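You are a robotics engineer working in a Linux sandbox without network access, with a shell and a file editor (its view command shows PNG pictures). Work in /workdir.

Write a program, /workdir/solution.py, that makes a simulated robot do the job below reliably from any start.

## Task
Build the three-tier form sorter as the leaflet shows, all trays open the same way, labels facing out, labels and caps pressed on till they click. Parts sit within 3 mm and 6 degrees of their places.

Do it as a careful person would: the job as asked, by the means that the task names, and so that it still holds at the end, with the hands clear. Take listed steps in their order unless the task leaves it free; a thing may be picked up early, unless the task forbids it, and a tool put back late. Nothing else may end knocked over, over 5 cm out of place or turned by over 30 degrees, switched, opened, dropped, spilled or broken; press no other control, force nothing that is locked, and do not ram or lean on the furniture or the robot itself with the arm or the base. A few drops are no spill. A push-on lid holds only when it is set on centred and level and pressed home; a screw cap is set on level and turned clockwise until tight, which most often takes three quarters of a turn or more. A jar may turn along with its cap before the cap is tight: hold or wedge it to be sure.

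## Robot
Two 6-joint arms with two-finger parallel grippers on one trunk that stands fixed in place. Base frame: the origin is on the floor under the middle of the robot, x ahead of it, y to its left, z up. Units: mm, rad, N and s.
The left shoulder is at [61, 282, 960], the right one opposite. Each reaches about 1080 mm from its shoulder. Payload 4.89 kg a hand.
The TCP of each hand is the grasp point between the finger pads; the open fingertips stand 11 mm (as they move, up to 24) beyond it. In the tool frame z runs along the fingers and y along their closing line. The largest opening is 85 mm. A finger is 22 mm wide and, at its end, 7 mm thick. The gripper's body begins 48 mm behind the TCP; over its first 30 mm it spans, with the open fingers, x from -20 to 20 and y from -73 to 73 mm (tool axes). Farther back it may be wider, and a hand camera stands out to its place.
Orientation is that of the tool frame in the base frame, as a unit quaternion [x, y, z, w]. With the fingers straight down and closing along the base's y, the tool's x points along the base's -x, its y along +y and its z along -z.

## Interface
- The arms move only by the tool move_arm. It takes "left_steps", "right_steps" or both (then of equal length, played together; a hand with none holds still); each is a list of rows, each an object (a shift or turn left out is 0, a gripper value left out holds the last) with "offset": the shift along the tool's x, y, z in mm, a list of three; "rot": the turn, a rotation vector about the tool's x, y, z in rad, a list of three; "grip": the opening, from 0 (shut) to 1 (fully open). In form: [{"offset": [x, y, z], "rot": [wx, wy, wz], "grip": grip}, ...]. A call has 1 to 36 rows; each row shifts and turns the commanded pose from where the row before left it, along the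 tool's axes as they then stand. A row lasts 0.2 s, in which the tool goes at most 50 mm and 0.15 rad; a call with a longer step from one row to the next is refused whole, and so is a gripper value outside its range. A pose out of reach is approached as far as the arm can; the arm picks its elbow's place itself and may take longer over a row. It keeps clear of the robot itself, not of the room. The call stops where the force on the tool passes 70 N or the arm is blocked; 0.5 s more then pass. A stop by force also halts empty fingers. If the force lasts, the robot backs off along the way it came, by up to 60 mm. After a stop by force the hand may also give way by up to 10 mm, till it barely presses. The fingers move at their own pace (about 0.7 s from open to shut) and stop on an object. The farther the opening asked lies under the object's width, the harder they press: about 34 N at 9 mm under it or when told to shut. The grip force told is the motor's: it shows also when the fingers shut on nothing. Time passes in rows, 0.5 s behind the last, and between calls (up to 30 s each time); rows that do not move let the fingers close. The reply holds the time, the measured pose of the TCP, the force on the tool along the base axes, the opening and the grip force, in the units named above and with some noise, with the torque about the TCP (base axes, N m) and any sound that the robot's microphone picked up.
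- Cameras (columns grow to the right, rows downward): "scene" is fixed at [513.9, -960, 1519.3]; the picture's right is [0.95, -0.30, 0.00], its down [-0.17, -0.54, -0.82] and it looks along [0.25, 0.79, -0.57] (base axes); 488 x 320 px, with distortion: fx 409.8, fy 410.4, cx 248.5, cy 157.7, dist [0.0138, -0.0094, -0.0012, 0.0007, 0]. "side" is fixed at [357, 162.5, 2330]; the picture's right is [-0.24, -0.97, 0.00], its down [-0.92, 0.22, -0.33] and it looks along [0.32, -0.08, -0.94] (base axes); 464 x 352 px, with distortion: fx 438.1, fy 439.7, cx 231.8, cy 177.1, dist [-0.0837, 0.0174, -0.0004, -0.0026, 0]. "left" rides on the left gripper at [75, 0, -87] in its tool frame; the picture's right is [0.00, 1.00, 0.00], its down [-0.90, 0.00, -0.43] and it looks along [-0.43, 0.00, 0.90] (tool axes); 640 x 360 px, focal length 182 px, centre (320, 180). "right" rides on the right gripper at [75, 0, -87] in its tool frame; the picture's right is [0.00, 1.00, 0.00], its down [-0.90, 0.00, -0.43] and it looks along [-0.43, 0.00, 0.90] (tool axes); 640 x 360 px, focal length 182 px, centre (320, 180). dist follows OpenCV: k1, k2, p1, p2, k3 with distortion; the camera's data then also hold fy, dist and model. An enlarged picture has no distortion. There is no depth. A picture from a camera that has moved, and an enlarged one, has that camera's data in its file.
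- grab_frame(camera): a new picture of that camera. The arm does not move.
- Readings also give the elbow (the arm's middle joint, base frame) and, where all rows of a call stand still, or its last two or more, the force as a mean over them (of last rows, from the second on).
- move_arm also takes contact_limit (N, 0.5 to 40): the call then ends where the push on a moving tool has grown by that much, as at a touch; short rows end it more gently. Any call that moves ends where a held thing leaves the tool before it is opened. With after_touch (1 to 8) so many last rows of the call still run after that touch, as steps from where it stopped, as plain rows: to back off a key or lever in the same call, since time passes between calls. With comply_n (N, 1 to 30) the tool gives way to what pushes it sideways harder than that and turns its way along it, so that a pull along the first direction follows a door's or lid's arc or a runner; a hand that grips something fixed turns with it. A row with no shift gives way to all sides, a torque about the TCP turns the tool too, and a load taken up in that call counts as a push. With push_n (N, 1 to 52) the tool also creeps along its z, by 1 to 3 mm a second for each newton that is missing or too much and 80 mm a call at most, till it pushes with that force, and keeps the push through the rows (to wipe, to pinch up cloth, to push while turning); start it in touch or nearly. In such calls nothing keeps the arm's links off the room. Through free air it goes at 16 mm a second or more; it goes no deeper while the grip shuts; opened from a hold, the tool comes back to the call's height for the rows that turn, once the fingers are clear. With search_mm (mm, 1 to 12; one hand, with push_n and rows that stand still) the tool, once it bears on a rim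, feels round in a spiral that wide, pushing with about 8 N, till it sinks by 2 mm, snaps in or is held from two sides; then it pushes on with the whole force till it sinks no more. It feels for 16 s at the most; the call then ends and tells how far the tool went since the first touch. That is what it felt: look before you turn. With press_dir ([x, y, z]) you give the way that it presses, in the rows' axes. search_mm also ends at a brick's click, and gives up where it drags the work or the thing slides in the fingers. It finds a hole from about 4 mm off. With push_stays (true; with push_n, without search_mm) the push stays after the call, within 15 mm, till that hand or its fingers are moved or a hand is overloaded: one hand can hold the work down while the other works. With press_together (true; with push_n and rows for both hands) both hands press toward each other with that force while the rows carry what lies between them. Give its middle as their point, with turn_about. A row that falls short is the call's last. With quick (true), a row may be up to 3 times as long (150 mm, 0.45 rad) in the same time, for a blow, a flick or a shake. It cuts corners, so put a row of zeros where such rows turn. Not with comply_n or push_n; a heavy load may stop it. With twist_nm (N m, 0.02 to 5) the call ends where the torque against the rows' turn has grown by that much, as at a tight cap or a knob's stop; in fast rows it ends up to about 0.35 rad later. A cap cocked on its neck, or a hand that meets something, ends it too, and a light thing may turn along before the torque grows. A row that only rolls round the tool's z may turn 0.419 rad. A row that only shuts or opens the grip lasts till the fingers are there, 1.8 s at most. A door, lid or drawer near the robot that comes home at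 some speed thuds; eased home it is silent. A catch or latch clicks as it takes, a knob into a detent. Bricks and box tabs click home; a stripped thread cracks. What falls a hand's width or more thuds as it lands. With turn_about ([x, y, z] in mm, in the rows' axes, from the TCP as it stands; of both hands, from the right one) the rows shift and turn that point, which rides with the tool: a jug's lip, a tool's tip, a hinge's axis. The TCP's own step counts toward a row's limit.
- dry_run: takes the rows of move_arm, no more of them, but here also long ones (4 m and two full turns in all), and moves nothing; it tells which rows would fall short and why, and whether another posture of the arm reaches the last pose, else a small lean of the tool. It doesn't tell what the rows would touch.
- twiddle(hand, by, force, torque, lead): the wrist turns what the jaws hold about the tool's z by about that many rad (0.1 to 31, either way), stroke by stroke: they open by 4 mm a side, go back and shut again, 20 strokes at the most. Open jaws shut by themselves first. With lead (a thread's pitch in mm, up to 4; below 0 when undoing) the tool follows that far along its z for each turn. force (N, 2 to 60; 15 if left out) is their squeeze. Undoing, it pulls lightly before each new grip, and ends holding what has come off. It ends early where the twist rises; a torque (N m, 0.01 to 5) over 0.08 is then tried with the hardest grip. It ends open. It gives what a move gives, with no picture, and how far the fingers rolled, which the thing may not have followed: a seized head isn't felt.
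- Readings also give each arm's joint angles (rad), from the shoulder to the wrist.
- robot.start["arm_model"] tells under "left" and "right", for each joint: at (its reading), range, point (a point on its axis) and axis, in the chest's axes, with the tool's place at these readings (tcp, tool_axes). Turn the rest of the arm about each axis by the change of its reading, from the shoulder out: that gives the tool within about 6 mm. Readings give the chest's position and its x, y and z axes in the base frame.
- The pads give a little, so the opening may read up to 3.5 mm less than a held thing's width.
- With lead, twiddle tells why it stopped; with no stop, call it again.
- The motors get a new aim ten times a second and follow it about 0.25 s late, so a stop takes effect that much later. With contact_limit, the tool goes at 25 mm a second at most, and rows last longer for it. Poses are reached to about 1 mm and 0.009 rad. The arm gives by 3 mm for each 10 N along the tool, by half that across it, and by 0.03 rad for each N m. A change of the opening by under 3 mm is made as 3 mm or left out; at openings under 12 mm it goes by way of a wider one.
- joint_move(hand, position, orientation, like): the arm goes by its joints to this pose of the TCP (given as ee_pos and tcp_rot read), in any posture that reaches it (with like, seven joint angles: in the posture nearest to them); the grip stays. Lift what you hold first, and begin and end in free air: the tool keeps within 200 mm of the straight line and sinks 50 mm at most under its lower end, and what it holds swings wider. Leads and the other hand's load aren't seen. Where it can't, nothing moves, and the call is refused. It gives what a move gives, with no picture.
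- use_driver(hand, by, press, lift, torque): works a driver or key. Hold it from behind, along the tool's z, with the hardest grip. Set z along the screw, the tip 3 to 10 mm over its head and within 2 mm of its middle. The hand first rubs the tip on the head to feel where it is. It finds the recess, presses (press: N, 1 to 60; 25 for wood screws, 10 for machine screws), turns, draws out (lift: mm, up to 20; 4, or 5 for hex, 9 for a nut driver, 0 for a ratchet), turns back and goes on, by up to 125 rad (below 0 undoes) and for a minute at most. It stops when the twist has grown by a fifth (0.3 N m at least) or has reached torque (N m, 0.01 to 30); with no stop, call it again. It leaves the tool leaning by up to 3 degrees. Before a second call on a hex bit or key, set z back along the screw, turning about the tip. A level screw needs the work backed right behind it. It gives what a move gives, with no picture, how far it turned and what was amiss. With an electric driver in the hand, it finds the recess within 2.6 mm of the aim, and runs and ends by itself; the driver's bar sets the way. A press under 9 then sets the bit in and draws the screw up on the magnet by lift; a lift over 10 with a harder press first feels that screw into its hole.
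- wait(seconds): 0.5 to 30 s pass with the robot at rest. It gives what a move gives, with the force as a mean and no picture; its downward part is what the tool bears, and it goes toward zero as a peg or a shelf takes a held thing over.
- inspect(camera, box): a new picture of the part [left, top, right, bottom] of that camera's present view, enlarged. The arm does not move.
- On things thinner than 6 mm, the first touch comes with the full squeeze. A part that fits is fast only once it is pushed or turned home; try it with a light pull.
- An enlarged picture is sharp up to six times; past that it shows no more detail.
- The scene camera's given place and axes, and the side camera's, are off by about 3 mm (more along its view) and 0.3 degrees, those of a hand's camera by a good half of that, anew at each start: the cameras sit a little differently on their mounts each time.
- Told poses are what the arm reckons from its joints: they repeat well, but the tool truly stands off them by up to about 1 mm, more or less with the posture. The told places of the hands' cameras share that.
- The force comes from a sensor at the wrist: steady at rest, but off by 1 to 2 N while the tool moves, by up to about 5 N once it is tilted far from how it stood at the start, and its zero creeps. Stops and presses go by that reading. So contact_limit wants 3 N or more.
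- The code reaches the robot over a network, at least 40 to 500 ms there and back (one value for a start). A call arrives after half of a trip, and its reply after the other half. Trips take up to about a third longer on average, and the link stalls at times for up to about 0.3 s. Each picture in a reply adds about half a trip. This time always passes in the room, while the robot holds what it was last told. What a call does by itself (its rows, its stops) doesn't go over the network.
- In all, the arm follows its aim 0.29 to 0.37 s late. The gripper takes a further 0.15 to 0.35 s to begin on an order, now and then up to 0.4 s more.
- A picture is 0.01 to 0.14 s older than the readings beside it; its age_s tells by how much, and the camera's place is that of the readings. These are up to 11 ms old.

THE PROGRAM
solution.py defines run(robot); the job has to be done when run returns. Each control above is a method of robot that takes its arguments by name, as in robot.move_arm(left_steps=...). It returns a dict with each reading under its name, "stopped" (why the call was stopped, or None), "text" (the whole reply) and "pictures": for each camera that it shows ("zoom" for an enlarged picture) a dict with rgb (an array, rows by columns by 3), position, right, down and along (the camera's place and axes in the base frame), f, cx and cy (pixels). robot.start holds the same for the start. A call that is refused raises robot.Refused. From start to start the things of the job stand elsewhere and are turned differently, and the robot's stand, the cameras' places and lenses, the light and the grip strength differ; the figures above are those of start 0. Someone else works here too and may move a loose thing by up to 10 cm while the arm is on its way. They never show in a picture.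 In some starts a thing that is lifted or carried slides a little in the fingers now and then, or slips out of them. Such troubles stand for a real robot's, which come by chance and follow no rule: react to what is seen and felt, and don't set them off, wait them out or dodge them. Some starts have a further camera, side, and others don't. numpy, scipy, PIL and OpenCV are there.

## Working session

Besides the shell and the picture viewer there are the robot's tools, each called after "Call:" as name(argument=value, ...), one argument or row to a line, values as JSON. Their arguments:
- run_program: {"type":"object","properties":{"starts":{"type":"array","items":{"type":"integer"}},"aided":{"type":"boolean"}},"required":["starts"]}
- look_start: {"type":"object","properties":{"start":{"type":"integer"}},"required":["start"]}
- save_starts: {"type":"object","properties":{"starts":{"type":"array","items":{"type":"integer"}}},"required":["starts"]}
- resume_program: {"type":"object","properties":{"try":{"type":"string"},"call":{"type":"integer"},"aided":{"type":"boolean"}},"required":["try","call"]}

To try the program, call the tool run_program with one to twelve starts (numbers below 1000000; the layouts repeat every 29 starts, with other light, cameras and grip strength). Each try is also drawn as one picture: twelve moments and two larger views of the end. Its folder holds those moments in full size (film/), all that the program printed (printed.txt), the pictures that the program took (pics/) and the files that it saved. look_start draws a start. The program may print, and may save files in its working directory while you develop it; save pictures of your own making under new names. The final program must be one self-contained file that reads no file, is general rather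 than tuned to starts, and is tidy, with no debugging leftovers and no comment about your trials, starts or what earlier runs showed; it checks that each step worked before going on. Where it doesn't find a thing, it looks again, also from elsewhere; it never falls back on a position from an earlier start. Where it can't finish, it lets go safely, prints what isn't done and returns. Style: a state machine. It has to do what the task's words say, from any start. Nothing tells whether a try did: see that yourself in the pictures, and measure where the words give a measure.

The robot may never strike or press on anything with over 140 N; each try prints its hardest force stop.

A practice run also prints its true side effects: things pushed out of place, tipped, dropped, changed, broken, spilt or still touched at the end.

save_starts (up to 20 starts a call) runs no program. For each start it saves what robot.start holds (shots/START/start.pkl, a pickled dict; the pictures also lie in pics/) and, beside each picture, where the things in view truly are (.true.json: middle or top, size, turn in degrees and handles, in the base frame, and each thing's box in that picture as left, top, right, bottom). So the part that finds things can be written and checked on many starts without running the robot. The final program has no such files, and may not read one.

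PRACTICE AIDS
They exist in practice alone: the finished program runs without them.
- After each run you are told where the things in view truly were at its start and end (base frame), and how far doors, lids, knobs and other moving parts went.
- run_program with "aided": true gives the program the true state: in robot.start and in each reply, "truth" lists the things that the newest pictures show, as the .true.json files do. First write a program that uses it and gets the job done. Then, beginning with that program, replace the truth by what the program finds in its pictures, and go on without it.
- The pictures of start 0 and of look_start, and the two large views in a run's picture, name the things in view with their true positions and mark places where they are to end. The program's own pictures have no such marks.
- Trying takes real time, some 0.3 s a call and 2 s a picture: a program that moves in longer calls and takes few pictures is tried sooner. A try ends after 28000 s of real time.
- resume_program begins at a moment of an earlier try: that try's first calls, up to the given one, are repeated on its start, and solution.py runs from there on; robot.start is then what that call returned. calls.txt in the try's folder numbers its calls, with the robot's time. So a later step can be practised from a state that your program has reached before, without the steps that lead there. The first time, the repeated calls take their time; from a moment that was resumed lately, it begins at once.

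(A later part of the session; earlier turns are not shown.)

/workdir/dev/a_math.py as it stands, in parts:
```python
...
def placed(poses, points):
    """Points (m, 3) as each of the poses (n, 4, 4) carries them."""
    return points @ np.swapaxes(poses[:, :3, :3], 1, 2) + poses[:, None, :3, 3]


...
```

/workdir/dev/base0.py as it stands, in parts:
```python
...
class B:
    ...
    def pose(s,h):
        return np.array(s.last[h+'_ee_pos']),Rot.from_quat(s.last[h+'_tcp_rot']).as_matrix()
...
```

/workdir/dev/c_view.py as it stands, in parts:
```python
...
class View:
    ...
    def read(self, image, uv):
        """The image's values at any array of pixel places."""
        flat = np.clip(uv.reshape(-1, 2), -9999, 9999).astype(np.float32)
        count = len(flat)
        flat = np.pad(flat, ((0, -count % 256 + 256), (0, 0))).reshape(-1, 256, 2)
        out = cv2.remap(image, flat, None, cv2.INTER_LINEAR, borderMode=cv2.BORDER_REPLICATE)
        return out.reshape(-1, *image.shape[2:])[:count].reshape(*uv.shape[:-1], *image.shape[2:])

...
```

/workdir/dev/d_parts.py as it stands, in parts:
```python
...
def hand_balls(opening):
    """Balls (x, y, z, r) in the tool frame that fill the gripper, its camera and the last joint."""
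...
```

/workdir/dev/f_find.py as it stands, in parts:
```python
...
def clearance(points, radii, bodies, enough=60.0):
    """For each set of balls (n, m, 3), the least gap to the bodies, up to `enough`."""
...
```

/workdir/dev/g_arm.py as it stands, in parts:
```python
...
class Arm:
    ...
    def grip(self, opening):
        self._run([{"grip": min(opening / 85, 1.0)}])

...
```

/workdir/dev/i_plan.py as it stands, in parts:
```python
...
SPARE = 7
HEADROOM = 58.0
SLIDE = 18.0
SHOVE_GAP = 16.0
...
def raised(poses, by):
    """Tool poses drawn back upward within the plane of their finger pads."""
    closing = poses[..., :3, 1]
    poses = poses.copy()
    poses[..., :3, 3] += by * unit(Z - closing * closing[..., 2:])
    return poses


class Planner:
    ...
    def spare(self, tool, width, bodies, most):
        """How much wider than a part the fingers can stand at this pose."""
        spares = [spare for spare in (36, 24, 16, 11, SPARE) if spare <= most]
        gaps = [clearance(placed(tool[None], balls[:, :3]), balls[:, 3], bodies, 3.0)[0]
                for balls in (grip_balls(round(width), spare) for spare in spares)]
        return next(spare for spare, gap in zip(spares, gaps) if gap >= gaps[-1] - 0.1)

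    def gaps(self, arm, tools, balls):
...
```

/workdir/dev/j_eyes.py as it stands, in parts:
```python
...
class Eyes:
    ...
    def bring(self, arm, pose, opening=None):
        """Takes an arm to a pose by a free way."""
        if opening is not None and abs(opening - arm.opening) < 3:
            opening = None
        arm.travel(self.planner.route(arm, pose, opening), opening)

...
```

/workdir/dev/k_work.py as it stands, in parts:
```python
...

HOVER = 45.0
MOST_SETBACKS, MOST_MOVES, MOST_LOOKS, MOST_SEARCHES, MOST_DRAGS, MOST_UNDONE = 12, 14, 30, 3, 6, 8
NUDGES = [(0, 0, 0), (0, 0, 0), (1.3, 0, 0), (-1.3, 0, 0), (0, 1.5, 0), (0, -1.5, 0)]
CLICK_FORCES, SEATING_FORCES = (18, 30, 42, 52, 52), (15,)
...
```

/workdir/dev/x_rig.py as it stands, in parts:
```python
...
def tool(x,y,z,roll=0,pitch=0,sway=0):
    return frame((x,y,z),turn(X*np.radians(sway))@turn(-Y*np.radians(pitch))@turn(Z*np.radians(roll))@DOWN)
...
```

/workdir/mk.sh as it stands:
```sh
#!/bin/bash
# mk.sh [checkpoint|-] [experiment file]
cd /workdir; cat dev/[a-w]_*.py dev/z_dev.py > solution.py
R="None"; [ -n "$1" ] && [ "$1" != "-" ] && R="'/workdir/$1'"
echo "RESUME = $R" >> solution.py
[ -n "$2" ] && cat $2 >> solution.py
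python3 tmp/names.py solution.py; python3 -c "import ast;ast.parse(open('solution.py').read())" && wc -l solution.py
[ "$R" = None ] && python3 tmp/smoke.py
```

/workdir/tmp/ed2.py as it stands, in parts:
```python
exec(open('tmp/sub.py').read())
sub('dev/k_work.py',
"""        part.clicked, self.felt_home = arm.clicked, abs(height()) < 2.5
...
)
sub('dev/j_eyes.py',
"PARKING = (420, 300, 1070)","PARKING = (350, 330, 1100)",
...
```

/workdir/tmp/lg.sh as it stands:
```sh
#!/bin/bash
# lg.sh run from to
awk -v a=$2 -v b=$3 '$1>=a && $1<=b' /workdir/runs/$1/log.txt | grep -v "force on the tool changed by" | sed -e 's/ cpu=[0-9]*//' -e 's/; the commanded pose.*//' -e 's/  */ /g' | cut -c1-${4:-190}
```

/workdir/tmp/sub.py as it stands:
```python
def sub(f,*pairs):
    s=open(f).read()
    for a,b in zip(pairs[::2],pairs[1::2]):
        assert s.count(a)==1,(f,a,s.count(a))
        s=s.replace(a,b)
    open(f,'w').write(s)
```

```bash
cd /workdir && cat > tmp/ed3.py <<'E'
exec(open('tmp/sub.py').read())
sub('dev/k_work.py',"HOVER = 45.0\n","")
sub('dev/i_plan.py',"HEADROOM = 58.0\n","HOVER = 45.0\nHEADROOM = 58.0\n",
'''        """How much wider than a part the fingers can stand at this pose."""
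        spares = [spare for spare in (36, 24, 16, 11, SPARE) if spare <= most]
        gaps = [clearance(placed(tool[None], balls[:, :3]), balls[:, 3], bodies, 3.0)[0]
                for balls in (grip_balls(round(width), spare) for spare in spares)]
        return next(spare for spare, gap in zip(spares, gaps) if gap >= gaps[-1] - 0.1)
''','''        """How much wider than a part the fingers can stand at this pose and on the way up from it."""
        spares = [spare for spare in (36, 24, 16, 11, SPARE) if spare <= most]
        tools = np.array([raised(tool, by) for by in np.linspace(0, HOVER, 4)])
        gaps = [clearance(placed(tools, balls[:, :3]), balls[:, 3], bodies, 3.0)
                for balls in (grip_balls(round(width), spare) for spare in spares)]
        return next(spare for spare, gap in zip(spares, gaps) if (gap >= gaps[-1] - 0.1).all())
''')
sub('dev/j_eyes.py',
'''        """Takes an arm to a pose by a free way."""
        if opening is not None and abs(opening - arm.opening) < 3:
''','''        """Takes an arm to a pose by a free way. Fingers that stand too wide for it are narrowed first."""
        narrower = opening is not None and opening < arm.opening - 3
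        if narrower and self.planner.gaps(arm, pose[None], arm.hand_balls())[0] < 3:
            arm.grip(opening)
        if opening is not None and abs(opening - arm.opening) < 3:
''')
E
python3 tmp/ed3.py; ./mk.sh; python3 tmp/t55.py
```

```text
UNDEFINED run experiment
2808 solution.py
smoke ok
031_start66 581 search cap
031_start69 490 fetch divider
031_start74 523 drag riser
033_start77 576 fetch cap
   FAIL right [ 420. -300. 1070.] [680. -23. 822.] open 34 None ends [30. -7.] room [0.7  0.26] 1s
033_start85 199 carry green label
```

Call:
run_program(
  starts=[107,108,109,110,111,112,113,114,115,116,117,118],
)

```text
start 107: the program ran to its end; ended at 1044 s after 523 calls; force stops 0; side effects: none; picture: runs/038_start107/film.png
truly, at the start (base frame, mm): blue form tray middle [820.0, 11.0, 758.0], turned -95.0 degrees; riser middle [664.0, 410.0, 784.0], turned -92.0 degrees; riser middle [696.0, -386.0, 784.0], turned -86.0 degrees; riser middle [710.0, 408.0, 784.0], turned -92.0 degrees; riser middle [894.0, 401.0, 784.0], turned -92.0 degrees; green form tray middle [772.0, 255.0, 766.0], turned -92.0 degrees; riser middle [742.0, -383.0, 784.0], turned -86.0 degrees; riser middle [756.0, 406.0, 784.0], turned -92.0 degrees; riser middle [925.0, -370.0, 784.0], turned -86.0 degrees; riser middle [788.0, -380.0, 784.0], turned -86.0 degrees; red form tray middle [800.0, -228.0, 766.0], turned -86.0 degrees; divider middle [814.0, -428.0, 768.0], turned 4.0 degrees; blue label clip middle [981.0, 463.0, 746.0], turned -160.0 degrees; green label clip middle [700.0, 476.0, 754.0], turned 120.0 degrees; red label clip middle [781.0, 455.0, 758.0], turned -2.0 degrees; corner cap middle [967.0, 233.0, 749.0], turned -113.0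 degrees
truly, at the end (base frame, mm): blue form tray middle [820.0, 11.0, 758.0], turned -94.0 degrees; riser middle [738.0, 109.0, 872.0], turned -174.0 degrees; riser middle [724.0, -73.0, 872.0], turned 6.0 degrees; riser middle [917.0, 95.0, 872.0], turned 65.0 degrees; riser middle [917.0, 95.0, 796.0], turned 146.0 degrees; green form tray middle [820.0, 11.0, 834.0], turned -94.0 degrees; riser middle [724.0, -72.0, 796.0], turned -35.0 degrees; riser middle [738.0, 109.0, 796.0], turned -134.0 degrees; riser middle [903.0, -87.0, 796.0], turned -74.0 degrees; riser middle [903.0, -87.0, 872.0], turned 165.0 degrees; red form tray middle [820.0, 11.0, 910.0], turned -94.0 degrees; divider middle [890.0, 6.0, 916.0], turned -94.0 degrees; blue label clip middle [706.0, 20.0, 766.0], turned -94.0 degrees; green label clip middle [706.0, 20.0, 842.0], turned -94.0 degrees; red label clip middle [705.0, 19.0, 918.0], turned -94.0 degrees; corner cap middle [724.0, -73.0, 931.0], turned -137.0 degrees
Done: blue label
Done: rear left riser on the blue tray
Done: rear right riser on the blue tray
Done: front left riser on the blue tray
Done: front right riser on the blue tray
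Done: green tray
Done: green label
Done: rear left riser on the green tray
Done: rear right riser on the green tray
Done: front left riser on the green tray
Done: front right riser on the green tray
Done: red tray
Done: divider
Done: red label
Done: rear left cap on the red tray
Done: rear right cap on the red tray
Done: front left cap on the red tray
Done: front right cap on the red tray
The sorter is built.

start 108: the program ran to its end; ended at 1410 s after 616 calls; force stops 0; side effects: none; picture: runs/038_start108/film.png
truly, at the start (base frame, mm): blue form tray middle [854.0, -9.0, 758.0], turned -93.0 degrees; riser middle [750.0, 375.0, 784.0], turned -93.0 degrees; riser middle [707.0, -394.0, 784.0], turned -93.0 degrees; riser middle [796.0, 372.0, 784.0], turned -93.0 degrees; riser middle [980.0, 362.0, 784.0], turned -93.0 degrees; green form tray middle [856.0, 218.0, 766.0], turned -93.0 degrees; riser middle [753.0, -397.0, 784.0], turned -93.0 degrees; riser middle [842.0, 369.0, 784.0], turned -93.0 degrees; riser middle [936.0, -407.0, 784.0], turned -93.0 degrees; riser middle [798.0, -399.0, 784.0], turned -93.0 degrees; red form tray middle [830.0, -251.0, 766.0], turned -93.0 degrees; divider middle [819.0, -451.0, 768.0], turned -3.0 degrees; blue label clip middle [957.0, 413.0, 758.0], turned -3.0 degrees; green label clip middle [733.0, 449.0, 754.0], turned -114.0 degrees; red label clip middle [793.0, 432.0, 754.0], turned 162.0 degrees; corner cap middle [1039.0, 253.0, 749.0], turned -157.0 degrees
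truly, at the end (base frame, mm): blue form tray middle [854.0, -9.0, 758.0], turned -93.0 degrees; riser middle [769.0, 86.0, 796.0], turned -152.0 degrees; riser middle [760.0, -95.0, 872.0], turned 6.0 degrees; riser middle [769.0, 87.0, 872.0], turned 168.0 degrees; riser middle [949.0, 77.0, 796.0], turned -172.0 degrees; green form tray middle [854.0, -9.0, 834.0], turned -93.0 degrees; riser middle [760.0, -95.0, 796.0], turned -33.0 degrees; riser middle [949.0, 77.0, 872.0], turned 106.0 degrees; riser middle [940.0, -105.0, 796.0], turned -72.0 degrees; riser middle [939.0, -105.0, 872.0], turned 128.0 degrees; red form tray middle [854.0, -9.0, 910.0], turned -93.0 degrees; divider middle [924.0, -12.0, 916.0], turned 87.0 degrees; blue label clip middle [739.0, -3.0, 766.0], turned -93.0 degrees; green label clip middle [739.0, -3.0, 842.0], turned -93.0 degrees; red label clip middle [740.0, -3.0, 918.0], turned -93.0 degrees; corner cap middle [760.0, -95.0, 931.0], turned 126.0 degrees
Done: blue label
Done: rear left riser on the blue tray
Done: rear right riser on the blue tray
Done: front left riser on the blue tray
Done: front right riser on the blue tray
Done: green tray
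Done: green label
Done: rear left riser on the green tray
Done: rear right riser on the green tray
Done: front left riser on the green tray
Done: front right riser on the green tray
Done: red tray
Setback: the divider does not go home
Done: divider
Done: red label
Done: rear left cap on the red tray
Done: rear right cap on the red tray
Done: front left cap on the red tray
Done: front right cap on the red tray
The sorter is built.

start 109: the program ran to its end; ended at 1338 s after 677 calls; force stops 0; side effects: none; picture: runs/038_start109/film.png
truly, at the start (base frame, mm): blue form tray middle [881.0, 123.0, 758.0], turned -83.0 degrees; riser middle [691.0, 503.0, 784.0], turned -86.0 degrees; riser middle [764.0, -266.0, 784.0], turned -84.0 degrees; riser middle [737.0, 506.0, 784.0], turned -86.0 degrees; riser middle [921.0, 519.0, 784.0], turned -86.0 degrees; green form tray middle [817.0, 362.0, 766.0], turned -86.0 degrees; riser middle [809.0, -262.0, 784.0], turned -84.0 degrees; riser middle [783.0, 510.0, 784.0], turned -86.0 degrees; riser middle [992.0, -242.0, 784.0], turned -84.0 degrees; riser middle [855.0, -257.0, 784.0], turned -84.0 degrees; red form tray middle [862.0, -105.0, 766.0], turned -84.0 degrees; divider middle [883.0, -304.0, 768.0], turned 6.0 degrees; blue label clip middle [1043.0, 513.0, 746.0], turned -69.0 degrees; green label clip middle [885.0, 580.0, 754.0], turned -35.0 degrees; red label clip middle [933.0, 600.0, 753.0], turned -96.0 degrees; corner cap middle [875.0, 490.0, 757.0], turned -84.0 degrees
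truly, at the end (base frame, mm): blue form tray middle [881.0, 123.0, 758.0], turned -83.0 degrees; riser middle [780.0, 202.0, 872.0], turned -156.0 degrees; riser middle [802.0, 22.0, 872.0], turned -146.0 degrees; riser middle [959.0, 224.0, 872.0], turned 76.0 degrees; riser middle [959.0, 224.0, 796.0], turned 157.0 degrees; green form tray middle [881.0, 123.0, 834.0], turned -83.0 degrees; riser middle [803.0, 22.0, 796.0], turned -163.0 degrees; riser middle [781.0, 203.0, 796.0], turned -140.0 degrees; riser middle [981.0, 44.0, 796.0], turned -3.0 degrees; riser middle [981.0, 44.0, 872.0], turned 17.0 degrees; red form tray middle [880.0, 123.0, 910.0], turned -83.0 degrees; divider middle [950.0, 132.0, 916.0], turned 97.0 degrees; blue label clip middle [767.0, 110.0, 766.0], turned -83.0 degrees; green label clip middle [767.0, 109.0, 842.0], turned -83.0 degrees; red label clip middle [767.0, 109.0, 918.0], turned -83.0 degrees; corner cap middle [959.0, 224.0, 931.0], turned 140.0 degrees
Done: blue label
Done: rear left riser on the blue tray
Done: rear right riser on the blue tray
Done: front left riser on the blue tray
Done: front right riser on the blue tray
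Done: green tray
Done: green label
Done: rear left riser on the green tray
Done: rear right riser on the green tray
Setback: the left arm fell short: stopped in row 8 (left hand): the held thing left the tool; the commanded pose is now the measured one
The riser has slipped out of the left hand
Done: front left riser on the green tray
Done: front right riser on the green tray
Done: red tray
Done: divider
Done: red label
Done: rear left cap on the red tray
Done: rear right cap on the red tray
Done: front left cap on the red tray
Done: front right cap on the red tray
The sorter is built.

start 110: the program ran to its end; ended at 1281 s after 601 calls; force stops 0; side effects: none; picture: runs/038_start110/film.png
truly, at the start (base frame, mm): blue form tray middle [830.0, 96.0, 758.0], turned -86.0 degrees; riser middle [665.0, 475.0, 784.0], turned -88.0 degrees; riser middle [686.0, -311.0, 784.0], turned -87.0 degrees; riser middle [711.0, 477.0, 784.0], turned -88.0 degrees; riser middle [895.0, 485.0, 784.0], turned -88.0 degrees; green form tray middle [770.0, 338.0, 766.0], turned 98.0 degrees; riser middle [732.0, -309.0, 784.0], turned -87.0 degrees; riser middle [757.0, 479.0, 784.0], turned -88.0 degrees; riser middle [916.0, -298.0, 784.0], turned -87.0 degrees; riser middle [778.0, -306.0, 784.0], turned -87.0 degrees; red form tray middle [792.0, -155.0, 766.0], turned -87.0 degrees; divider middle [804.0, -355.0, 768.0], turned 3.0 degrees; blue label clip middle [890.0, 531.0, 754.0], turned -38.0 degrees; green label clip middle [696.0, 542.0, 754.0], turned 50.0 degrees; red label clip middle [783.0, 565.0, 752.0], turned -68.0 degrees; corner cap middle [947.0, 479.0, 749.0], turned -125.0 degrees
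truly, at the end (base frame, mm): blue form tray middle [832.0, 97.0, 758.0], turned -86.0 degrees; riser middle [736.0, 181.0, 872.0], turned 175.0 degrees; riser middle [750.0, 0.0, 872.0], turned -6.0 degrees; riser middle [916.0, 194.0, 872.0], turned 34.0 degrees; riser middle [915.0, 195.0, 796.0], turned -26.0 degrees; green form tray middle [832.0, 97.0, 834.0], turned -86.0 degrees; riser middle [750.0, -1.0, 796.0], turned -26.0 degrees; riser middle [736.0, 181.0, 796.0], turned -144.0 degrees; riser middle [929.0, 13.0, 796.0], turned -86.0 degrees; riser middle [929.0, 13.0, 872.0], turned -166.0 degrees; red form tray middle [833.0, 97.0, 910.0], turned -86.0 degrees; divider middle [903.0, 103.0, 916.0], turned 94.0 degrees; blue label clip middle [717.0, 88.0, 766.0], turned -86.0 degrees; green label clip middle [718.0, 88.0, 842.0], turned -86.0 degrees; red label clip middle [719.0, 88.0, 918.0], turned -86.0 degrees; corner cap middle [916.0, 195.0, 931.0], turned 106.0 degrees
Done: blue label
Done: rear left riser on the blue tray
Done: rear right riser on the blue tray
Done: front left riser on the blue tray
Done: front right riser on the blue tray
Done: green tray
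Done: green label
Done: rear left riser on the green tray
Done: rear right riser on the green tray
Done: front left riser on the green tray
Done: front right riser on the green tray
Done: red tray
Done: divider
Setback: the red label is not where it was
Done: red label
Done: rear left cap on the red tray
Done: rear right cap on the red tray
Done: front left cap on the red tray
Done: front right cap on the red tray
The sorter is built.

start 111: the program ran to its end; ended at 1208 s after 605 calls; force stops 0; side effects: none; picture: runs/038_start111/film.png
truly, at the start (base frame, mm): blue form tray middle [821.0, 57.0, 758.0], turned -87.0 degrees; riser middle [696.0, 431.0, 784.0], turned -88.0 degrees; riser middle [721.0, -339.0, 784.0], turned -88.0 degrees; riser middle [742.0, 433.0, 784.0], turned -88.0 degrees; riser middle [926.0, 438.0, 784.0], turned -88.0 degrees; green form tray middle [816.0, 285.0, 766.0], turned -88.0 degrees; riser middle [767.0, -337.0, 784.0], turned -88.0 degrees; riser middle [788.0, 434.0, 784.0], turned -88.0 degrees; riser middle [950.0, -331.0, 784.0], turned -88.0 degrees; riser middle [812.0, -336.0, 784.0], turned -88.0 degrees; red form tray middle [830.0, -185.0, 766.0], turned -88.0 degrees; divider middle [837.0, -385.0, 768.0], turned 2.0 degrees; blue label clip middle [1105.0, 427.0, 746.0], turned 91.0 degrees; green label clip middle [829.0, 504.0, 754.0], turned 99.0 degrees; red label clip middle [893.0, 522.0, 751.0], turned -167.0 degrees; corner cap middle [966.0, 430.0, 749.0], turned -148.0 degrees
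truly, at the end (base frame, mm): blue form tray middle [821.0, 57.0, 758.0], turned -87.0 degrees; riser middle [728.0, 143.0, 872.0], turned 172.0 degrees; riser middle [736.0, -38.0, 796.0], turned 73.0 degrees; riser middle [728.0, 144.0, 796.0], turned -147.0 degrees; riser middle [907.0, 152.0, 796.0], turned 152.0 degrees; green form tray middle [821.0, 57.0, 834.0], turned -87.0 degrees; riser middle [736.0, -39.0, 872.0], turned 33.0 degrees; riser middle [907.0, 152.0, 872.0], turned 52.0 degrees; riser middle [915.0, -30.0, 796.0], turned -67.0 degrees; riser middle [916.0, -30.0, 872.0], turned 132.0 degrees; red form tray middle [822.0, 56.0, 910.0], turned -87.0 degrees; divider middle [892.0, 61.0, 916.0], turned 93.0 degrees; blue label clip middle [707.0, 52.0, 766.0], turned -87.0 degrees; green label clip middle [707.0, 51.0, 842.0], turned -87.0 degrees; red label clip middle [707.0, 51.0, 918.0], turned -87.0 degrees; corner cap middle [907.0, 152.0, 931.0], turned 111.0 degrees
Done: blue label
Done: rear left riser on the blue tray
Done: rear right riser on the blue tray
Done: front left riser on the blue tray
Done: front right riser on the blue tray
Done: green tray
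Done: green label
Done: rear left riser on the green tray
Done: rear right riser on the green tray
Done: front left riser on the green tray
Done: front right riser on the green tray
Done: red tray
Done: divider
Done: red label
Done: rear left cap on the red tray
Done: rear right cap on the red tray
Setback: the cap is not where it was
Done: front left cap on the red tray
Done: front right cap on the red tray
The sorter is built.

start 112: the program ran to its end; ended at 812 s after 483 calls; force stops 0; side effects: none; picture: runs/038_start112/film.png
truly, at the start (base frame, mm): blue form tray middle [844.0, 93.0, 758.0], turned -86.0 degrees; riser middle [680.0, 455.0, 784.0], turned -79.0 degrees; riser middle [727.0, -290.0, 784.0], turned -91.0 degrees; riser middle [726.0, 464.0, 784.0], turned -79.0 degrees; riser middle [907.0, 497.0, 784.0], turned -79.0 degrees; green form tray middle [821.0, 329.0, 766.0], turned -79.0 degrees; riser middle [773.0, -290.0, 784.0], turned -91.0 degrees; riser middle [771.0, 472.0, 784.0], turned -79.0 degrees; riser middle [957.0, -293.0, 784.0], turned -91.0 degrees; riser middle [819.0, -291.0, 784.0], turned -91.0 degrees; red form tray middle [844.0, -141.0, 766.0], turned -91.0 degrees; divider middle [842.0, -341.0, 768.0], turned -1.0 degrees; blue label clip middle [1039.0, 374.0, 746.0], turned -142.0 degrees; green label clip middle [696.0, 509.0, 758.0], turned 11.0 degrees; red label clip middle [894.0, 559.0, 754.0], turned -156.0 degrees; corner cap middle [954.0, 469.0, 749.0], turned -14.0 degrees
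truly, at the end (base frame, mm): blue form tray middle [844.0, 93.0, 758.0], turned -86.0 degrees; riser middle [680.0, 455.0, 784.0], turned -79.0 degrees; riser middle [727.0, -290.0, 784.0], turned -91.0 degrees; riser middle [726.0, 464.0, 784.0], turned -79.0 degrees; riser middle [907.0, 497.0, 784.0], turned -79.0 degrees; green form tray middle [821.0, 329.0, 766.0], turned -79.0 degrees; riser middle [773.0, -290.0, 784.0], turned -91.0 degrees; riser middle [771.0, 472.0, 784.0], turned -79.0 degrees; riser middle [957.0, -293.0, 784.0], turned -91.0 degrees; riser middle [819.0, -291.0, 784.0], turned -91.0 degrees; red form tray middle [844.0, -141.0, 766.0], turned -91.0 degrees; divider middle [842.0, -341.0, 768.0], turned -1.0 degrees; blue label clip middle [1039.0, 374.0, 746.0], turned -142.0 degrees; green label clip middle [696.0, 509.0, 758.0], turned 11.0 degrees; red label clip middle [894.0, 559.0, 754.0], turned -156.0 degrees; corner cap middle [954.0, 469.0, 749.0], turned -14.0 degrees
Not done: blue label, rear left riser on the blue tray, rear right riser on the blue tray, front left riser on the blue tray, front right riser on the blue tray, green tray, green label, rear left riser on the green tray, rear right riser on the green tray, front left riser on the green tray, front right riser on the green tray, red tray, divider, red label, rear left cap on the red tray, rear right cap on the red tray, front left cap on the red tray, front right cap on the red tray

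start 113: the program ran to its end; ended at 925 s after 481 calls; force stops 0; side effects: none; picture: runs/038_start113/film.png
truly, at the start (base frame, mm): blue form tray middle [829.0, 58.0, 758.0], turned -92.0 degrees; riser middle [725.0, 450.0, 784.0], turned -88.0 degrees; riser middle [738.0, -337.0, 784.0], turned -86.0 degrees; riser middle [771.0, 451.0, 784.0], turned -88.0 degrees; riser middle [955.0, 456.0, 784.0], turned -88.0 degrees; green form tray middle [844.0, 303.0, 766.0], turned -88.0 degrees; riser middle [784.0, -333.0, 784.0], turned -86.0 degrees; riser middle [817.0, 452.0, 784.0], turned -88.0 degrees; riser middle [967.0, -319.0, 784.0], turned -86.0 degrees; riser middle [830.0, -330.0, 784.0], turned -86.0 degrees; red form tray middle [841.0, -178.0, 766.0], turned -86.0 degrees; divider middle [856.0, -378.0, 768.0], turned 4.0 degrees; blue label clip middle [928.0, 505.0, 758.0], turned 2.0 degrees; green label clip middle [730.0, 516.0, 754.0], turned 110.0 degrees; red label clip middle [855.0, 531.0, 754.0], turned -120.0 degrees; corner cap middle [863.0, 454.0, 767.0], turned -178.0 degrees
truly, at the end (base frame, mm): blue form tray middle [829.0, 58.0, 758.0], turned -92.0 degrees; riser middle [742.0, 152.0, 796.0], turned -131.0 degrees; riser middle [736.0, -30.0, 796.0], turned -32.0 degrees; riser middle [743.0, 152.0, 872.0], turned -172.0 degrees; riser middle [922.0, 146.0, 796.0], turned 149.0 degrees; green form tray middle [829.0, 58.0, 834.0], turned -92.0 degrees; riser middle [737.0, -30.0, 872.0], turned 8.0 degrees; riser middle [922.0, 146.0, 872.0], turned 48.0 degrees; riser middle [916.0, -36.0, 796.0], turned -71.0 degrees; riser middle [916.0, -36.0, 872.0], turned 147.0 degrees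; red form tray middle [829.0, 58.0, 910.0], turned -92.0 degrees; divider middle [899.0, 56.0, 916.0], turned 88.0 degrees; blue label clip middle [714.0, 62.0, 766.0], turned -92.0 degrees; green label clip middle [714.0, 62.0, 842.0], turned -92.0 degrees; red label clip middle [714.0, 62.0, 918.0], turned -92.0 degrees; corner cap middle [742.0, 152.0, 931.0], turned -2.0 degrees
Done: blue label
Done: rear left riser on the blue tray
Done: rear right riser on the blue tray
Done: front left riser on the blue tray
Done: front right riser on the blue tray
Done: green tray
Done: green label
Done: rear left riser on the green tray
Done: rear right riser on the green tray
Done: front left riser on the green tray
Done: front right riser on the green tray
Done: red tray
Done: divider
Done: red label
Done: rear left cap on the red tray
Done: rear right cap on the red tray
Done: front left cap on the red tray
Done: front right cap on the red tray
The sorter is built.

start 114: the program ran to its end; ended at 1178 s after 568 calls; force stops 0; side effects: none; picture: runs/038_start114/film.png
truly, at the start (base frame, mm): blue form tray middle [800.0, -13.0, 758.0], turned -95.0 degrees; riser middle [694.0, 389.0, 784.0], turned -93.0 degrees; riser middle [645.0, -390.0, 784.0], turned -93.0 degrees; riser middle [740.0, 387.0, 784.0], turned -93.0 degrees; riser middle [924.0, 377.0, 784.0], turned -93.0 degrees; green form tray middle [801.0, 233.0, 766.0], turned -93.0 degrees; riser middle [691.0, -393.0, 784.0], turned -93.0 degrees; riser middle [786.0, 384.0, 784.0], turned -93.0 degrees; riser middle [875.0, -401.0, 784.0], turned -93.0 degrees; riser middle [737.0, -395.0, 784.0], turned -93.0 degrees; red form tray middle [767.0, -246.0, 766.0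], turned -93.0 degrees; divider middle [758.0, -446.0, 768.0], turned -3.0 degrees; blue label clip middle [1038.0, 295.0, 746.0], turned 26.0 degrees; green label clip middle [738.0, 459.0, 754.0], turned 83.0 degrees; red label clip middle [874.0, 461.0, 752.0], turned -171.0 degrees; corner cap middle [868.0, 336.0, 757.0], turned -120.0 degrees
truly, at the end (base frame, mm): blue form tray middle [802.0, -13.0, 758.0], turned -95.0 degrees; riser middle [721.0, 86.0, 796.0], turned 104.0 degrees; riser middle [705.0, -96.0, 872.0], turned 5.0 degrees; riser middle [722.0, 85.0, 872.0], turned 124.0 degrees; riser middle [900.0, 69.0, 796.0], turned 145.0 degrees; green form tray middle [802.0, -13.0, 834.0], turned -95.0 degrees; riser middle [704.0, -95.0, 796.0], turned -35.0 degrees; riser middle [884.0, -112.0, 796.0], turned -175.0 degrees; riser middle [884.0, -112.0, 872.0], turned 5.0 degrees; red form tray middle [803.0, -14.0, 910.0], turned -95.0 degrees; divider middle [873.0, -19.0, 916.0], turned -95.0 degrees; blue label clip middle [687.0, -3.0, 766.0], turned -95.0 degrees; green label clip middle [688.0, -3.0, 842.0], turned -96.0 degrees; red label clip middle [689.0, -3.0, 918.0], turned -95.0 degrees; corner cap middle [901.0, 68.0, 931.0], turned -28.0 degrees; corner cap middle [884.0, -113.0, 931.0], turned -25.0 degrees
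Setback: the blue label is not where it was
Done: blue label
Done: rear left riser on the blue tray
Done: rear right riser on the blue tray
Done: front left riser on the blue tray
Done: front right riser on the blue tray
Done: green tray
Done: green label
Done: rear left riser on the green tray
Done: rear right riser on the green tray
Done: front left riser on the green tray
Done: front right riser on the green tray
Done: red tray
Done: divider
Done: red label
Done: rear left cap on the red tray
Done: rear right cap on the red tray
Done: front left cap on the red tray
Done: front right cap on the red tray
The sorter is built.

start 115: the program ran to its end; ended at 1909 s after 926 calls; force stops 1, the hardest at 70 N; side effects: fs divider on the floor; picture: runs/038_start115/film.png
truly, at the start (base frame, mm): blue form tray middle [883.0, 48.0, 758.0], turned -86.0 degrees; riser middle [721.0, 422.0, 784.0], turned -86.0 degrees; riser middle [770.0, -338.0, 784.0], turned -85.0 degrees; riser middle [767.0, 425.0, 784.0], turned -86.0 degrees; riser middle [951.0, 438.0, 784.0], turned -86.0 degrees; green form tray middle [846.0, 281.0, 766.0], turned -86.0 degrees; riser middle [816.0, -334.0, 784.0], turned -85.0 degrees; riser middle [813.0, 429.0, 784.0], turned -86.0 degrees; riser middle [1000.0, -319.0, 784.0], turned -85.0 degrees; riser middle [862.0, -330.0, 784.0], turned -85.0 degrees; red form tray middle [873.0, -179.0, 766.0], turned -85.0 degrees; divider middle [889.0, -378.0, 768.0], turned 5.0 degrees; blue label clip middle [922.0, 486.0, 758.0], turned 4.0 degrees; green label clip middle [834.0, 525.0, 750.0], turned -174.0 degrees; red label clip middle [752.0, 513.0, 752.0], turned 115.0 degrees; corner cap middle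 [1066.0, 398.0, 749.0], turned 15.0 degrees
truly, at the end (base frame, mm): blue form tray middle [884.0, 47.0, 758.0], turned -86.0 degrees; riser middle [788.0, 131.0, 872.0], turned 154.0 degrees; riser middle [801.0, -50.0, 872.0], turned -106.0 degrees; riser middle [789.0, 131.0, 796.0], turned -145.0 degrees; riser middle [968.0, 144.0, 796.0], turned 174.0 degrees; green form tray middle [884.0, 47.0, 834.0], turned -86.0 degrees; riser middle [801.0, -50.0, 796.0], turned 75.0 degrees; riser middle [967.0, 144.0, 872.0], turned 73.0 degrees; riser middle [980.0, -37.0, 796.0], turned -86.0 degrees; riser middle [980.0, -37.0, 872.0], turned -146.0 degrees; red form tray middle [884.0, 47.0, 910.0], turned -86.0 degrees; divider middle [355.0, -72.0, 2.0], turned -8.0 degrees; blue label clip middle [770.0, 39.0, 766.0], turned -86.0 degrees; green label clip middle [770.0, 39.0, 842.0], turned -86.0 degrees; red label clip middle [752.0, 513.0, 752.0], turned 115.0 degrees; corner cap middle [1066.0, 398.0, 749.0], turned 15.0 degrees
Done: blue label
Done: rear left riser on the blue tray
Done: rear right riser on the blue tray
Done: front left riser on the blue tray
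Done: front right riser on the blue tray
Done: green tray
Done: green label
Done: rear left riser on the green tray
Done: rear right riser on the green tray
Done: front left riser on the green tray
Done: front right riser on the green tray
Done: red tray
Setback: the divider was not gripped as meant
Setback: the divider was not gripped as meant
Not done: divider, red label, rear left cap on the red tray, rear right cap on the red tray, front left cap on the red tray, front right cap on the red tray

start 116: the program ran to its end; ended at 954 s after 534 calls; force stops 0; side effects: none; picture: runs/038_start116/film.png
truly, at the start (base frame, mm): blue form tray middle [830.0, 50.0, 758.0], turned -96.0 degrees; riser middle [713.0, 444.0, 784.0], turned -93.0 degrees; riser middle [672.0, -347.0, 784.0], turned -88.0 degrees; riser middle [759.0, 442.0, 784.0], turned -93.0 degrees; riser middle [943.0, 432.0, 784.0], turned -93.0 degrees; green form tray middle [819.0, 288.0, 766.0], turned -93.0 degrees; riser middle [718.0, -345.0, 784.0], turned -88.0 degrees; riser middle [805.0, 439.0, 784.0], turned -93.0 degrees; riser middle [902.0, -339.0, 784.0], turned -88.0 degrees; riser middle [764.0, -344.0, 784.0], turned -88.0 degrees; red form tray middle [782.0, -193.0, 766.0], turned -88.0 degrees; divider middle [789.0, -393.0, 768.0], turned 2.0 degrees; blue label clip middle [1090.0, 369.0, 746.0], turned -132.0 degrees; green label clip middle [927.0, 521.0, 750.0], turned -173.0 degrees; red label clip middle [856.0, 513.0, 754.0], turned -67.0 degrees; corner cap middle [851.0, 437.0, 767.0], turned 177.0 degrees
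truly, at the end (base frame, mm): blue form tray middle [831.0, 50.0, 758.0], turned -96.0 degrees; riser middle [753.0, 149.0, 872.0], turned -176.0 degrees; riser middle [733.0, -31.0, 872.0], turned 4.0 degrees; riser middle [752.0, 150.0, 796.0], turned 123.0 degrees; riser middle [931.0, 130.0, 796.0], turned 164.0 degrees; green form tray middle [832.0, 49.0, 834.0], turned -96.0 degrees; riser middle [732.0, -31.0, 796.0], turned -38.0 degrees; riser middle [931.0, 129.0, 872.0], turned 44.0 degrees; riser middle [911.0, -51.0, 796.0], turned -76.0 degrees; riser middle [911.0, -51.0, 872.0], turned 144.0 degrees; red form tray middle [832.0, 49.0, 910.0], turned -96.0 degrees; divider middle [901.0, 41.0, 916.0], turned 84.0 degrees; blue label clip middle [717.0, 63.0, 766.0], turned -96.0 degrees; green label clip middle [718.0, 62.0, 842.0], turned -96.0 degrees; red label clip middle [718.0, 62.0, 918.0], turned -96.0 degrees; corner cap middle [932.0, 129.0, 931.0], turned 74.0 degrees
Done: blue label
Done: rear left riser on the blue tray
Done: rear right riser on the blue tray
Done: front left riser on the blue tray
Done: front right riser on the blue tray
Done: green tray
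Done: green label
Done: rear left riser on the green tray
Done: rear right riser on the green tray
Done: front left riser on the green tray
Done: front right riser on the green tray
Done: red tray
Done: divider
Done: red label
Done: rear left cap on the red tray
Done: rear right cap on the red tray
Done: front left cap on the red tray
Done: front right cap on the red tray
The sorter is built.

start 117: the program ran to its end; ended at 1249 s after 570 calls; force stops 0; side effects: none; picture: runs/038_start117/film.png
truly, at the start (base frame, mm): blue form tray middle [872.0, 144.0, 758.0], turned -81.0 degrees; riser middle [671.0, 504.0, 784.0], turned -83.0 degrees; riser middle [769.0, -254.0, 784.0], turned -83.0 degrees; riser middle [717.0, 510.0, 784.0], turned -83.0 degrees; riser middle [899.0, 534.0, 784.0], turned -83.0 degrees; green form tray middle [804.0, 370.0, 766.0], turned -83.0 degrees; riser middle [814.0, -249.0, 784.0], turned -83.0 degrees; riser middle [762.0, 516.0, 784.0], turned -83.0 degrees; riser middle [997.0, -228.0, 784.0], turned -83.0 degrees; riser middle [860.0, -244.0, 784.0], turned -83.0 degrees; red form tray middle [866.0, -92.0, 766.0], turned -83.0 degrees; divider middle [889.0, -291.0, 768.0], turned 7.0 degrees; blue label clip middle [996.0, 506.0, 746.0], turned -6.0 degrees; green label clip middle [727.0, 556.0, 754.0], turned -150.0 degrees; red label clip middle [782.0, 593.0, 754.0], turned -104.0 degrees; corner cap middle [808.0, 522.0, 767.0], turned -173.0 degrees
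truly, at the end (base frame, mm): blue form tray middle [871.0, 144.0, 758.0], turned -81.0 degrees; riser middle [768.0, 218.0, 872.0], turned 179.0 degrees; riser middle [797.0, 39.0, 796.0], turned -1.0 degrees; riser middle [946.0, 248.0, 872.0], turned 32.0 degrees; riser middle [946.0, 247.0, 796.0], turned 159.0 degrees; green form tray middle [872.0, 143.0, 834.0], turned -81.0 degrees; riser middle [798.0, 39.0, 872.0], turned 39.0 degrees; riser middle [768.0, 219.0, 796.0], turned 119.0 degrees; riser middle [975.0, 68.0, 796.0], turned -1.0 degrees; riser middle [975.0, 69.0, 872.0], turned -142.0 degrees; red form tray middle [872.0, 143.0, 910.0], turned -81.0 degrees; divider middle [940.0, 155.0, 916.0], turned -81.0 degrees; blue label clip middle [758.0, 125.0, 766.0], turned -81.0 degrees; green label clip middle [758.0, 125.0, 842.0], turned -80.0 degrees; red label clip middle [758.0, 125.0, 918.0], turned -80.0 degrees; corner cap middle [946.0, 248.0, 931.0], turned 150.0 degrees
Done: blue label
Done: rear left riser on the blue tray
Done: rear right riser on the blue tray
Done: front left riser on the blue tray
Done: front right riser on the blue tray
Done: green tray
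Done: green label
Done: rear left riser on the green tray
Done: rear right riser on the green tray
Done: front left riser on the green tray
Done: front right riser on the green tray
Done: red tray
Done: divider
Done: red label
Done: rear left cap on the red tray
Done: rear right cap on the red tray
Done: front left cap on the red tray
Done: front right cap on the red tray
The sorter is built.

start 118: the program ran to its end; ended at 1321 s after 662 calls; force stops 0; side effects: none; picture: runs/038_start118/film.png
truly, at the start (base frame, mm): blue form tray middle [774.0, -15.0, 758.0], turned -90.0 degrees; riser middle [689.0, 371.0, 784.0], turned -93.0 degrees; riser middle [670.0, -410.0, 784.0], turned -92.0 degrees; riser middle [735.0, 369.0, 784.0], turned -93.0 degrees; riser middle [918.0, 360.0, 784.0], turned -93.0 degrees; green form tray middle [797.0, 216.0, 766.0], turned -93.0 degrees; riser middle [716.0, -411.0, 784.0], turned -92.0 degrees; riser middle [780.0, 367.0, 784.0], turned -93.0 degrees; riser middle [900.0, -417.0, 784.0], turned -92.0 degrees; riser middle [762.0, -413.0, 784.0], turned -92.0 degrees; red form tray middle [790.0, -264.0, 766.0], turned -92.0 degrees; divider middle [783.0, -464.0, 768.0], turned -2.0 degrees; blue label clip middle [1084.0, 218.0, 746.0], turned 33.0 degrees; green label clip middle [916.0, 443.0, 752.0], turned -146.0 degrees; red label clip middle [769.0, 433.0, 754.0], turned 141.0 degrees; corner cap middle [973.0, 201.0, 749.0], turned 92.0 degrees
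truly, at the end (base frame, mm): blue form tray middle [775.0, -14.0, 758.0], turned -90.0 degrees; riser middle [685.0, 76.0, 796.0], turned -149.0 degrees; riser middle [686.0, -106.0, 796.0], turned -50.0 degrees; riser middle [685.0, 75.0, 872.0], turned 171.0 degrees; riser middle [865.0, 77.0, 796.0], turned 131.0 degrees; green form tray middle [776.0, -15.0, 834.0], turned -90.0 degrees; riser middle [687.0, -106.0, 872.0], turned -30.0 degrees; riser middle [865.0, 77.0, 872.0], turned 51.0 degrees; riser middle [866.0, -105.0, 796.0], turned 170.0 degrees; riser middle [866.0, -105.0, 872.0], turned -170.0 degrees; red form tray middle [776.0, -15.0, 910.0], turned -90.0 degrees; divider middle [846.0, -15.0, 916.0], turned 91.0 degrees; blue label clip middle [660.0, -15.0, 766.0], turned -90.0 degrees; green label clip middle [661.0, -15.0, 842.0], turned -90.0 degrees; red label clip middle [661.0, -16.0, 918.0], turned -90.0 degrees; corner cap middle [687.0, -106.0, 931.0], turned -124.0 degrees
Done: blue label
Done: rear left riser on the blue tray
Done: rear right riser on the blue tray
Done: front left riser on the blue tray
Done: front right riser on the blue tray
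Done: green tray
Done: green label
Done: rear left riser on the green tray
Done: rear right riser on the green tray
Done: front left riser on the green tray
Done: front right riser on the green tray
Done: red tray
Done: divider
Done: red label
Setback: the cap is not where it was
Done: rear left cap on the red tray
Done: rear right cap on the red tray
Done: front left cap on the red tray
Done: front right cap on the red tray
The sorter is built.
```

```bash
cd /workdir && cp old/final_035.py solution.py && tmp/lg.sh 038_start112 0 130 170 | head -120
```

```text
 0 == survey t=0
 4 gains left [106.0 98.0 96.0] 0.95
 6 gains right [100.0 102.0 98.0] 0.92
 10 facing 2.02
 10 facing -0.61
 12 facing 2.24
 12 facing -2.25
 14 facing 2.03
 14 facing -2.04
 22 stock riser <726.7 -290.1 783.9 x[ 1. -0.01 -0. ] z[ 0. -0. 1.]> 0.83 212 1.00
 22 stock riser <772.9 -290.8 783.9 x[ 1. -0.01 -0. ] z[ 0. -0. 1.]> 0.87 291 1.00
 22 stock riser <818.9 -291.5 783.9 x[ 1. -0.01 -0. ] z[ 0. -0. 1.]> 0.87 370 1.00
 22 stock riser <957.2 -293.5 783.4 x[ 1. -0.01 -0. ] z[ 0. -0. 1.]> 0.87 284 1.00
 22 stock cap <865.0 -292.1 770.9 x[ 1. -0.01 -0. ] z[ 0. -0. 1.]> 0.92 419 0.96
 22 stock cap <908.0 -294.8 770.9 x[ 1. -0.01 -0. ] z[ 0. -0. 1.]> 0.24 305 0.05
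 22 stock divider <841.4 -341.8 767.7 x[0.01 1. 0. ] z[ 0. -0. 1.]> 0.96 483 1.00
 30 stock riser <680.4 455.3 784.3 x[ 0.98 0.18 -0. ] z[-0. 0. 1.]> 0.68 239 1.00
 30 stock riser <725.6 463.9 784.3 x[ 0.98 0.18 -0. ] z[-0. 0. 1.]> 0.69 343 1.00
 30 stock riser <770.7 472.3 784.1 x[ 0.98 0.18 -0. ] z[-0. 0. 1.]> 0.69 434 1.00
 30 stock riser <906.3 497.7 783.9 x[0.98 0.18 0. ] z[-0. 0. 1.]> 0.75 326 1.00
 30 stock cap <812.1 484.0 770.9 x[0.98 0.18 0. ] z[-0. 0. 1.]> 0.24 426 0.05
 30 stock cap <857.4 491.5 770.9 x[0.98 0.18 0. ] z[-0. 0. 1.]> 0.25 394 0.06
 30 sighting blue label 2 [1034.5 374.4 748.7]
 30 sighting green label 4 [693.2 512.3 756.2]
 30 sighting red label 6 [891.5 555.9 756.2]
 30 sighting cap 6 [893.0 -322.0 756.2]
 30 sighting cap 3 [955.5 468.1 748.4]
 30 sighting cap 2 [937.6 517.5 747.8]
 30 == choose t=41
 30 == examine t=41
 31 == choose t=49
 31 == search t=49
 38 at home blue label [0.0 0.0 0.0] 0.00 0
 45 at home blue label [0.0 0.0 0.0] 0.00 0
 51 at home blue label [0.0 0.0 0.0] 0.00 0
 57 at home blue label [0.0 0.0 0.0] 0.00 0
 63 at home blue label [-0.2 -7.8 0.4] 0.59 69
 63 by edges 1.34 [880.0 177.3 751.4] 0.87 [788.6 180.1 758.8] 0.76 [937.0 147.9 747.4]
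 69 at home blue label [0.0 0.0 0.0] 0.00 0
 75 at home blue label [0.0 0.0 0.0] 0.00 0
 81 at home blue label [-0.8 1.0 1.7] 0.59 124
 81 by edges 1.46 [815.8 171.3 752.9] 1.17 [728.4 110.6 749.9] 1.11 [729.4 139.8 759.8]
 88 at home blue label [0.0 0.0 0.0] 0.00 0
 90 at home blue label [0.0 0.0 0.0] 0.00 0
 97 at home blue label [-0.3 -11.2 0.4] 0.44 210
 97 by edges 1.27 [732.0 67.5 748.4] 0.95 [734.8 45.2 748.0] 0.91 [950.3 54.9 751.7]
 103 at home blue label [0.0 0.0 0.0] 0.00 0
 103 by edges 1.15 [923.7 29.7 752.6] 0.99 [956.3 151.6 759.8] 0.97 [961.9 60.3 756.1]
 109 at home blue label [-3.1 13.4 -0.3] 0.38 216
 109 by edges 1.15 [728.0 34.2 748.3] 1.03 [712.2 87.1 761.2] 1.01 [709.3 98.4 765.7]
 117 at home blue label [2.6 13.9 -1.1] 0.39 102
 117 by edges 1.26 [903.5 -0.0 754.1] 1.11 [805.0 1.7 750.1] 1.06 [885.8 -3.5 758.8]
 124 at home blue label [-0.9 4.9 1.4] 0.55 118
 124 by edges 1.12 [736.0 29.5 749.8] 0.99 [739.2 9.6 749.2] 0.80 [802.6 12.8 750.6]
 130 at home blue label [0.0 0.0 0.0] 0.00 0
 130 by edges 1.13 [965.6 55.4 761.9] 0.84 [956.2 54.6 748.3] 0.65 [961.9 -3.6 756.0]
```

```bash
cd /workdir && grep -n "plan divider" runs/038_start115/log.txt | head -3; c=$(grep "plan divider" runs/038_start115/log.txt | head -1 | awk '{print $1}'); tmp/lg.sh 038_start115 $((c-30)) $((c+75)) 230 | head -130; grep "stock divider" runs/038_start115/log.txt
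```

```text
289: 306 plan divider 0.86 7.07 inf 0.79
299: 318 plan divider 1.67 1.33 3.01 0.70
316: 338 plan divider inf 2.46 inf 0.70
 279 refit green tray [-0.3 -0.1 -0.6] [-0.0 -0.0 -0.005] 0.70 659 1.00
 279 refit red tray [-0.3 -0.3 -0.1] [-0.0 0.0 -0.002] 0.70 1032 1.00
 279 shoved [-0.6 0.6 -0.1] 0.72 0.73 460
 279 shoved [-0.8 1.4 -0.1] 0.75 0.76 445
 280 refit riser [-0.7 -1.2 -0.6] [0.0 0.0 -0.0] 0.92 91 1.00
 281 refit riser [0.6 0.8 0.3] [0.0 -0.0 -0.0] 0.88 106 1.00
 282 refit riser [0.0 0.0 0.0] [0.0 0.0 0.0] 0.00 0 1.00
 283 refit riser [0.0 0.0 0.0] [0.0 0.0 0.0] 0.00 0 1.00
 286 refit riser [0.0 0.2 -0.2] [0.0 0.0 -0.0] 0.62 105 1.00
 287 refit riser [-0.2 -0.2 -0.4] [0.0 0.0 0.0] 0.85 92 1.00
 287 == choose t=504
 287 plan red tray 1.01 0.21 1.22 0.84
 287 move red tray right 1.01 3.00 True <858.4 -261.0 782.7 x[-0.98 -0.08 -0.17] z[ 0.17 0.01 -0.98]> <884.2 47.2 892.0 x[1. 0.07 0. ] z[0. 0. 1.]>
 287 == fetch t=504
 289 refit red tray [2.0 0.5 0.2] [0.004 0.002 0.005] 0.71 530 1.00
 292 gripped False [-0.4 -0.2 -0.2] [0.003 0.004 0.001] 3.70 [0.1 0.5 0.1]
 293 == carry t=515
 295 in hand red tray [0.1 0.1 -0.3] [0.004 0.002 0.002] 0.73 0.73 322
 295 == line_up t=520
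 299 refit green tray [-0.4 0.1 -0.2] [0.001 0.001 0.006] 0.78 352 1.00
 299 in hand red tray [-0.0 0.1 -0.4] [0.005 0.002 0.001] 0.74 0.74 319
 301 == insert t=526
 302 over [-0.1 -0.3 17.1] [-0.001 -0.005 0.005] [-0.2 0.5 -2.6]
 303 down True [0.4 -0.4 -1.5] [0.004 0.002 -0.004] [0.0 0.5 -1.5]
 305 == check t=532
 306 refit red tray [0.1 -0.2 -0.8] [0.002 0.003 -0.002] 0.76 516 1.00
 306 == tick t=532
 306 == choose t=532
 306 plan divider 0.86 7.07 inf 0.79
 306 move divider right 0.86 4.00 False <838.9 -381.7 794.1 x[-1. -0.08 0. ] z[-0. 0. -1.]> <691.7 -65.7 760.0 x[0.83 0.55 0. ] z[0. 0. 1.]>
 306 == fetch t=532
 308 refit divider [0.0 -0.6 0.0] [-0.0 0.0 -0.001] 0.98 95 1.00
 311 gripped False [0.8 0.5 0.8] [0.002 -0.008 0.007] 4.10 [-0.1 0.4 0.4]
 312 == carry t=545
 314 in hand divider [0.2 -0.5 0.5] [-0.0 -0.011 0.0] 0.92 0.92 40
 314 == set_down t=550
 316 laid True [0.3 0.5 1.2] [-0.001 -0.0 -0.002] [-0.2 0.3 1.4]
 318 == choose t=558
 318 plan divider 1.67 1.33 3.01 0.70
 318 move divider left 1.67 4.00 True <670.9 -34.5 780.5 x[ 0.36 -0.53 0.77] z[ 0.42 -0.64 -0.64]> <953.6 52.5 916.0 x[1. 0.07 0. ] z[0. 0. 1.]>
 318 == fetch t=558
 322 refit divider [-0.9 -0.6 0.0] [0.001 -0.001 -0.008] 0.53 118 1.00
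 325 gripped False [0.1 0.4 0.2] [0.0 -0.008 0.003] 0.00 [0.8 -0.3 1.8]
 327 SETBACK the divider was not gripped as meant 
 327 == recover t=577
 331 refit red tray [-0.3 0.0 -0.5] [-0.0 -0.0 -0.006] 0.64 671 1.00
 331 shoved [-0.3 0.5 -0.1] 0.72 0.74 447
 331 shoved [-0.8 1.1 -0.1] 0.79 0.77 604
 331 == choose t=585
 331 == examine t=585
 338 at home divider [0.0 0.0 0.0] 0.00 0
 338 at home divider [0.0 0.0 0.0] 0.00 0
 338 recognised divider <671.6 -79.1 743.3 x[ 0.11 0.02 -0.99] z[0.83 0.55 0.1 ]> 2.52 1.60 False False
 338 sighting cap 3 [688.3 -183.2 748.3]
 338 == choose t=600
 338 plan divider inf 2.46 inf 0.70
 338 plan divider inf 2.46 inf 0.70
 338 fishing divider 6.27 7.77
 338 move divider right 6.27 40.00 False <687.1 -130.9 767.7 x[ 0.33 -0.94 0.05] z[ 0.11 -0.01 -0.99]> None
 338 == fetch t=600
 340 refit divider [0.117 -0.19 0.13] [0.0 -0.0 0.004] 0.98 125 1.00
 343 reply {'stopped': 'stopped in row 1 (right hand): the force on the tool passed its limit at 70 N (the readings are from after the stop)
 343 gripped False [-1.0 0.1 0.6] [0.008 0.002 0.0] 0.00 [-0.6 0.6 1.3]
 345 reply {'heard': 'thud'}
 345 SETBACK the divider was not gripped as meant 
 345 == recover t=624
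 349 refit red tray [-1.6 -0.1 -0.3] [-0.0 -0.0 -0.005] 0.64 1039 1.00
 349 shoved [-0.9 0.1 -0.1] 0.75 0.77 483
 349 shoved [-1.0 1.6 -0.1] 0.81 0.79 620
 349 == choose t=631
 349 == examine t=631
 356 at home divider [0.0 0.0 0.0] 0.00 0
 356 at home divider [0.0 0.0 0.0] 0.00 0
 356 unrecognised divider [671.7 -79.3 743.4] 0.24
 356 == choose t=647
 356 == search t=647
 360 at home divider [6.1 -1.7 1.5] 0.17 147
 360 at home divider [0.0 0.0 0.0] 0.00 0
 360 by edges 1.57 [650.9 -97.4 738.4] 1.15 [723.5 -178.0 768.0] 1.03 [646.3 -32.2 760.5]
 366 at home divider [27.4 5.1 -1.7] 0.20 119
 366 at home divider [2.0 -4.9 2.6] 0.25 46
 366 by edges 1.23 [638.1 86.6 738.6] 1.21 [650.5 -75.5 749.0] 1.14 [647.6 -30.0 771.5]
 371 at home divider [0.0 0.0 0.0] 0.00 0
 371 at home divider [0.0 0.0 0.0] 0.00 0
 371 by edges 1.20 [648.1 -73.7 729.4] 1.20 [666.5 -291.6 741.1] 1.10 [871.2 -54.3 762.3]
 378 at home divider [10.5 0.8 0.0] 0.39 8
 378 at home divider [4.6 6.7 1.5] 0.23 268
 378 by edges 1.50 [869.5 -28.9 914.3] 1.34 [750.7 30.1 766.8] 1.26 [991.9 60.3 893.8]
  22 stock divider <888.7 -377.5 767.7 x[-0.08  1.    0.  ] z[ 0. -0.  1.]> 0.92 483 1.00
```

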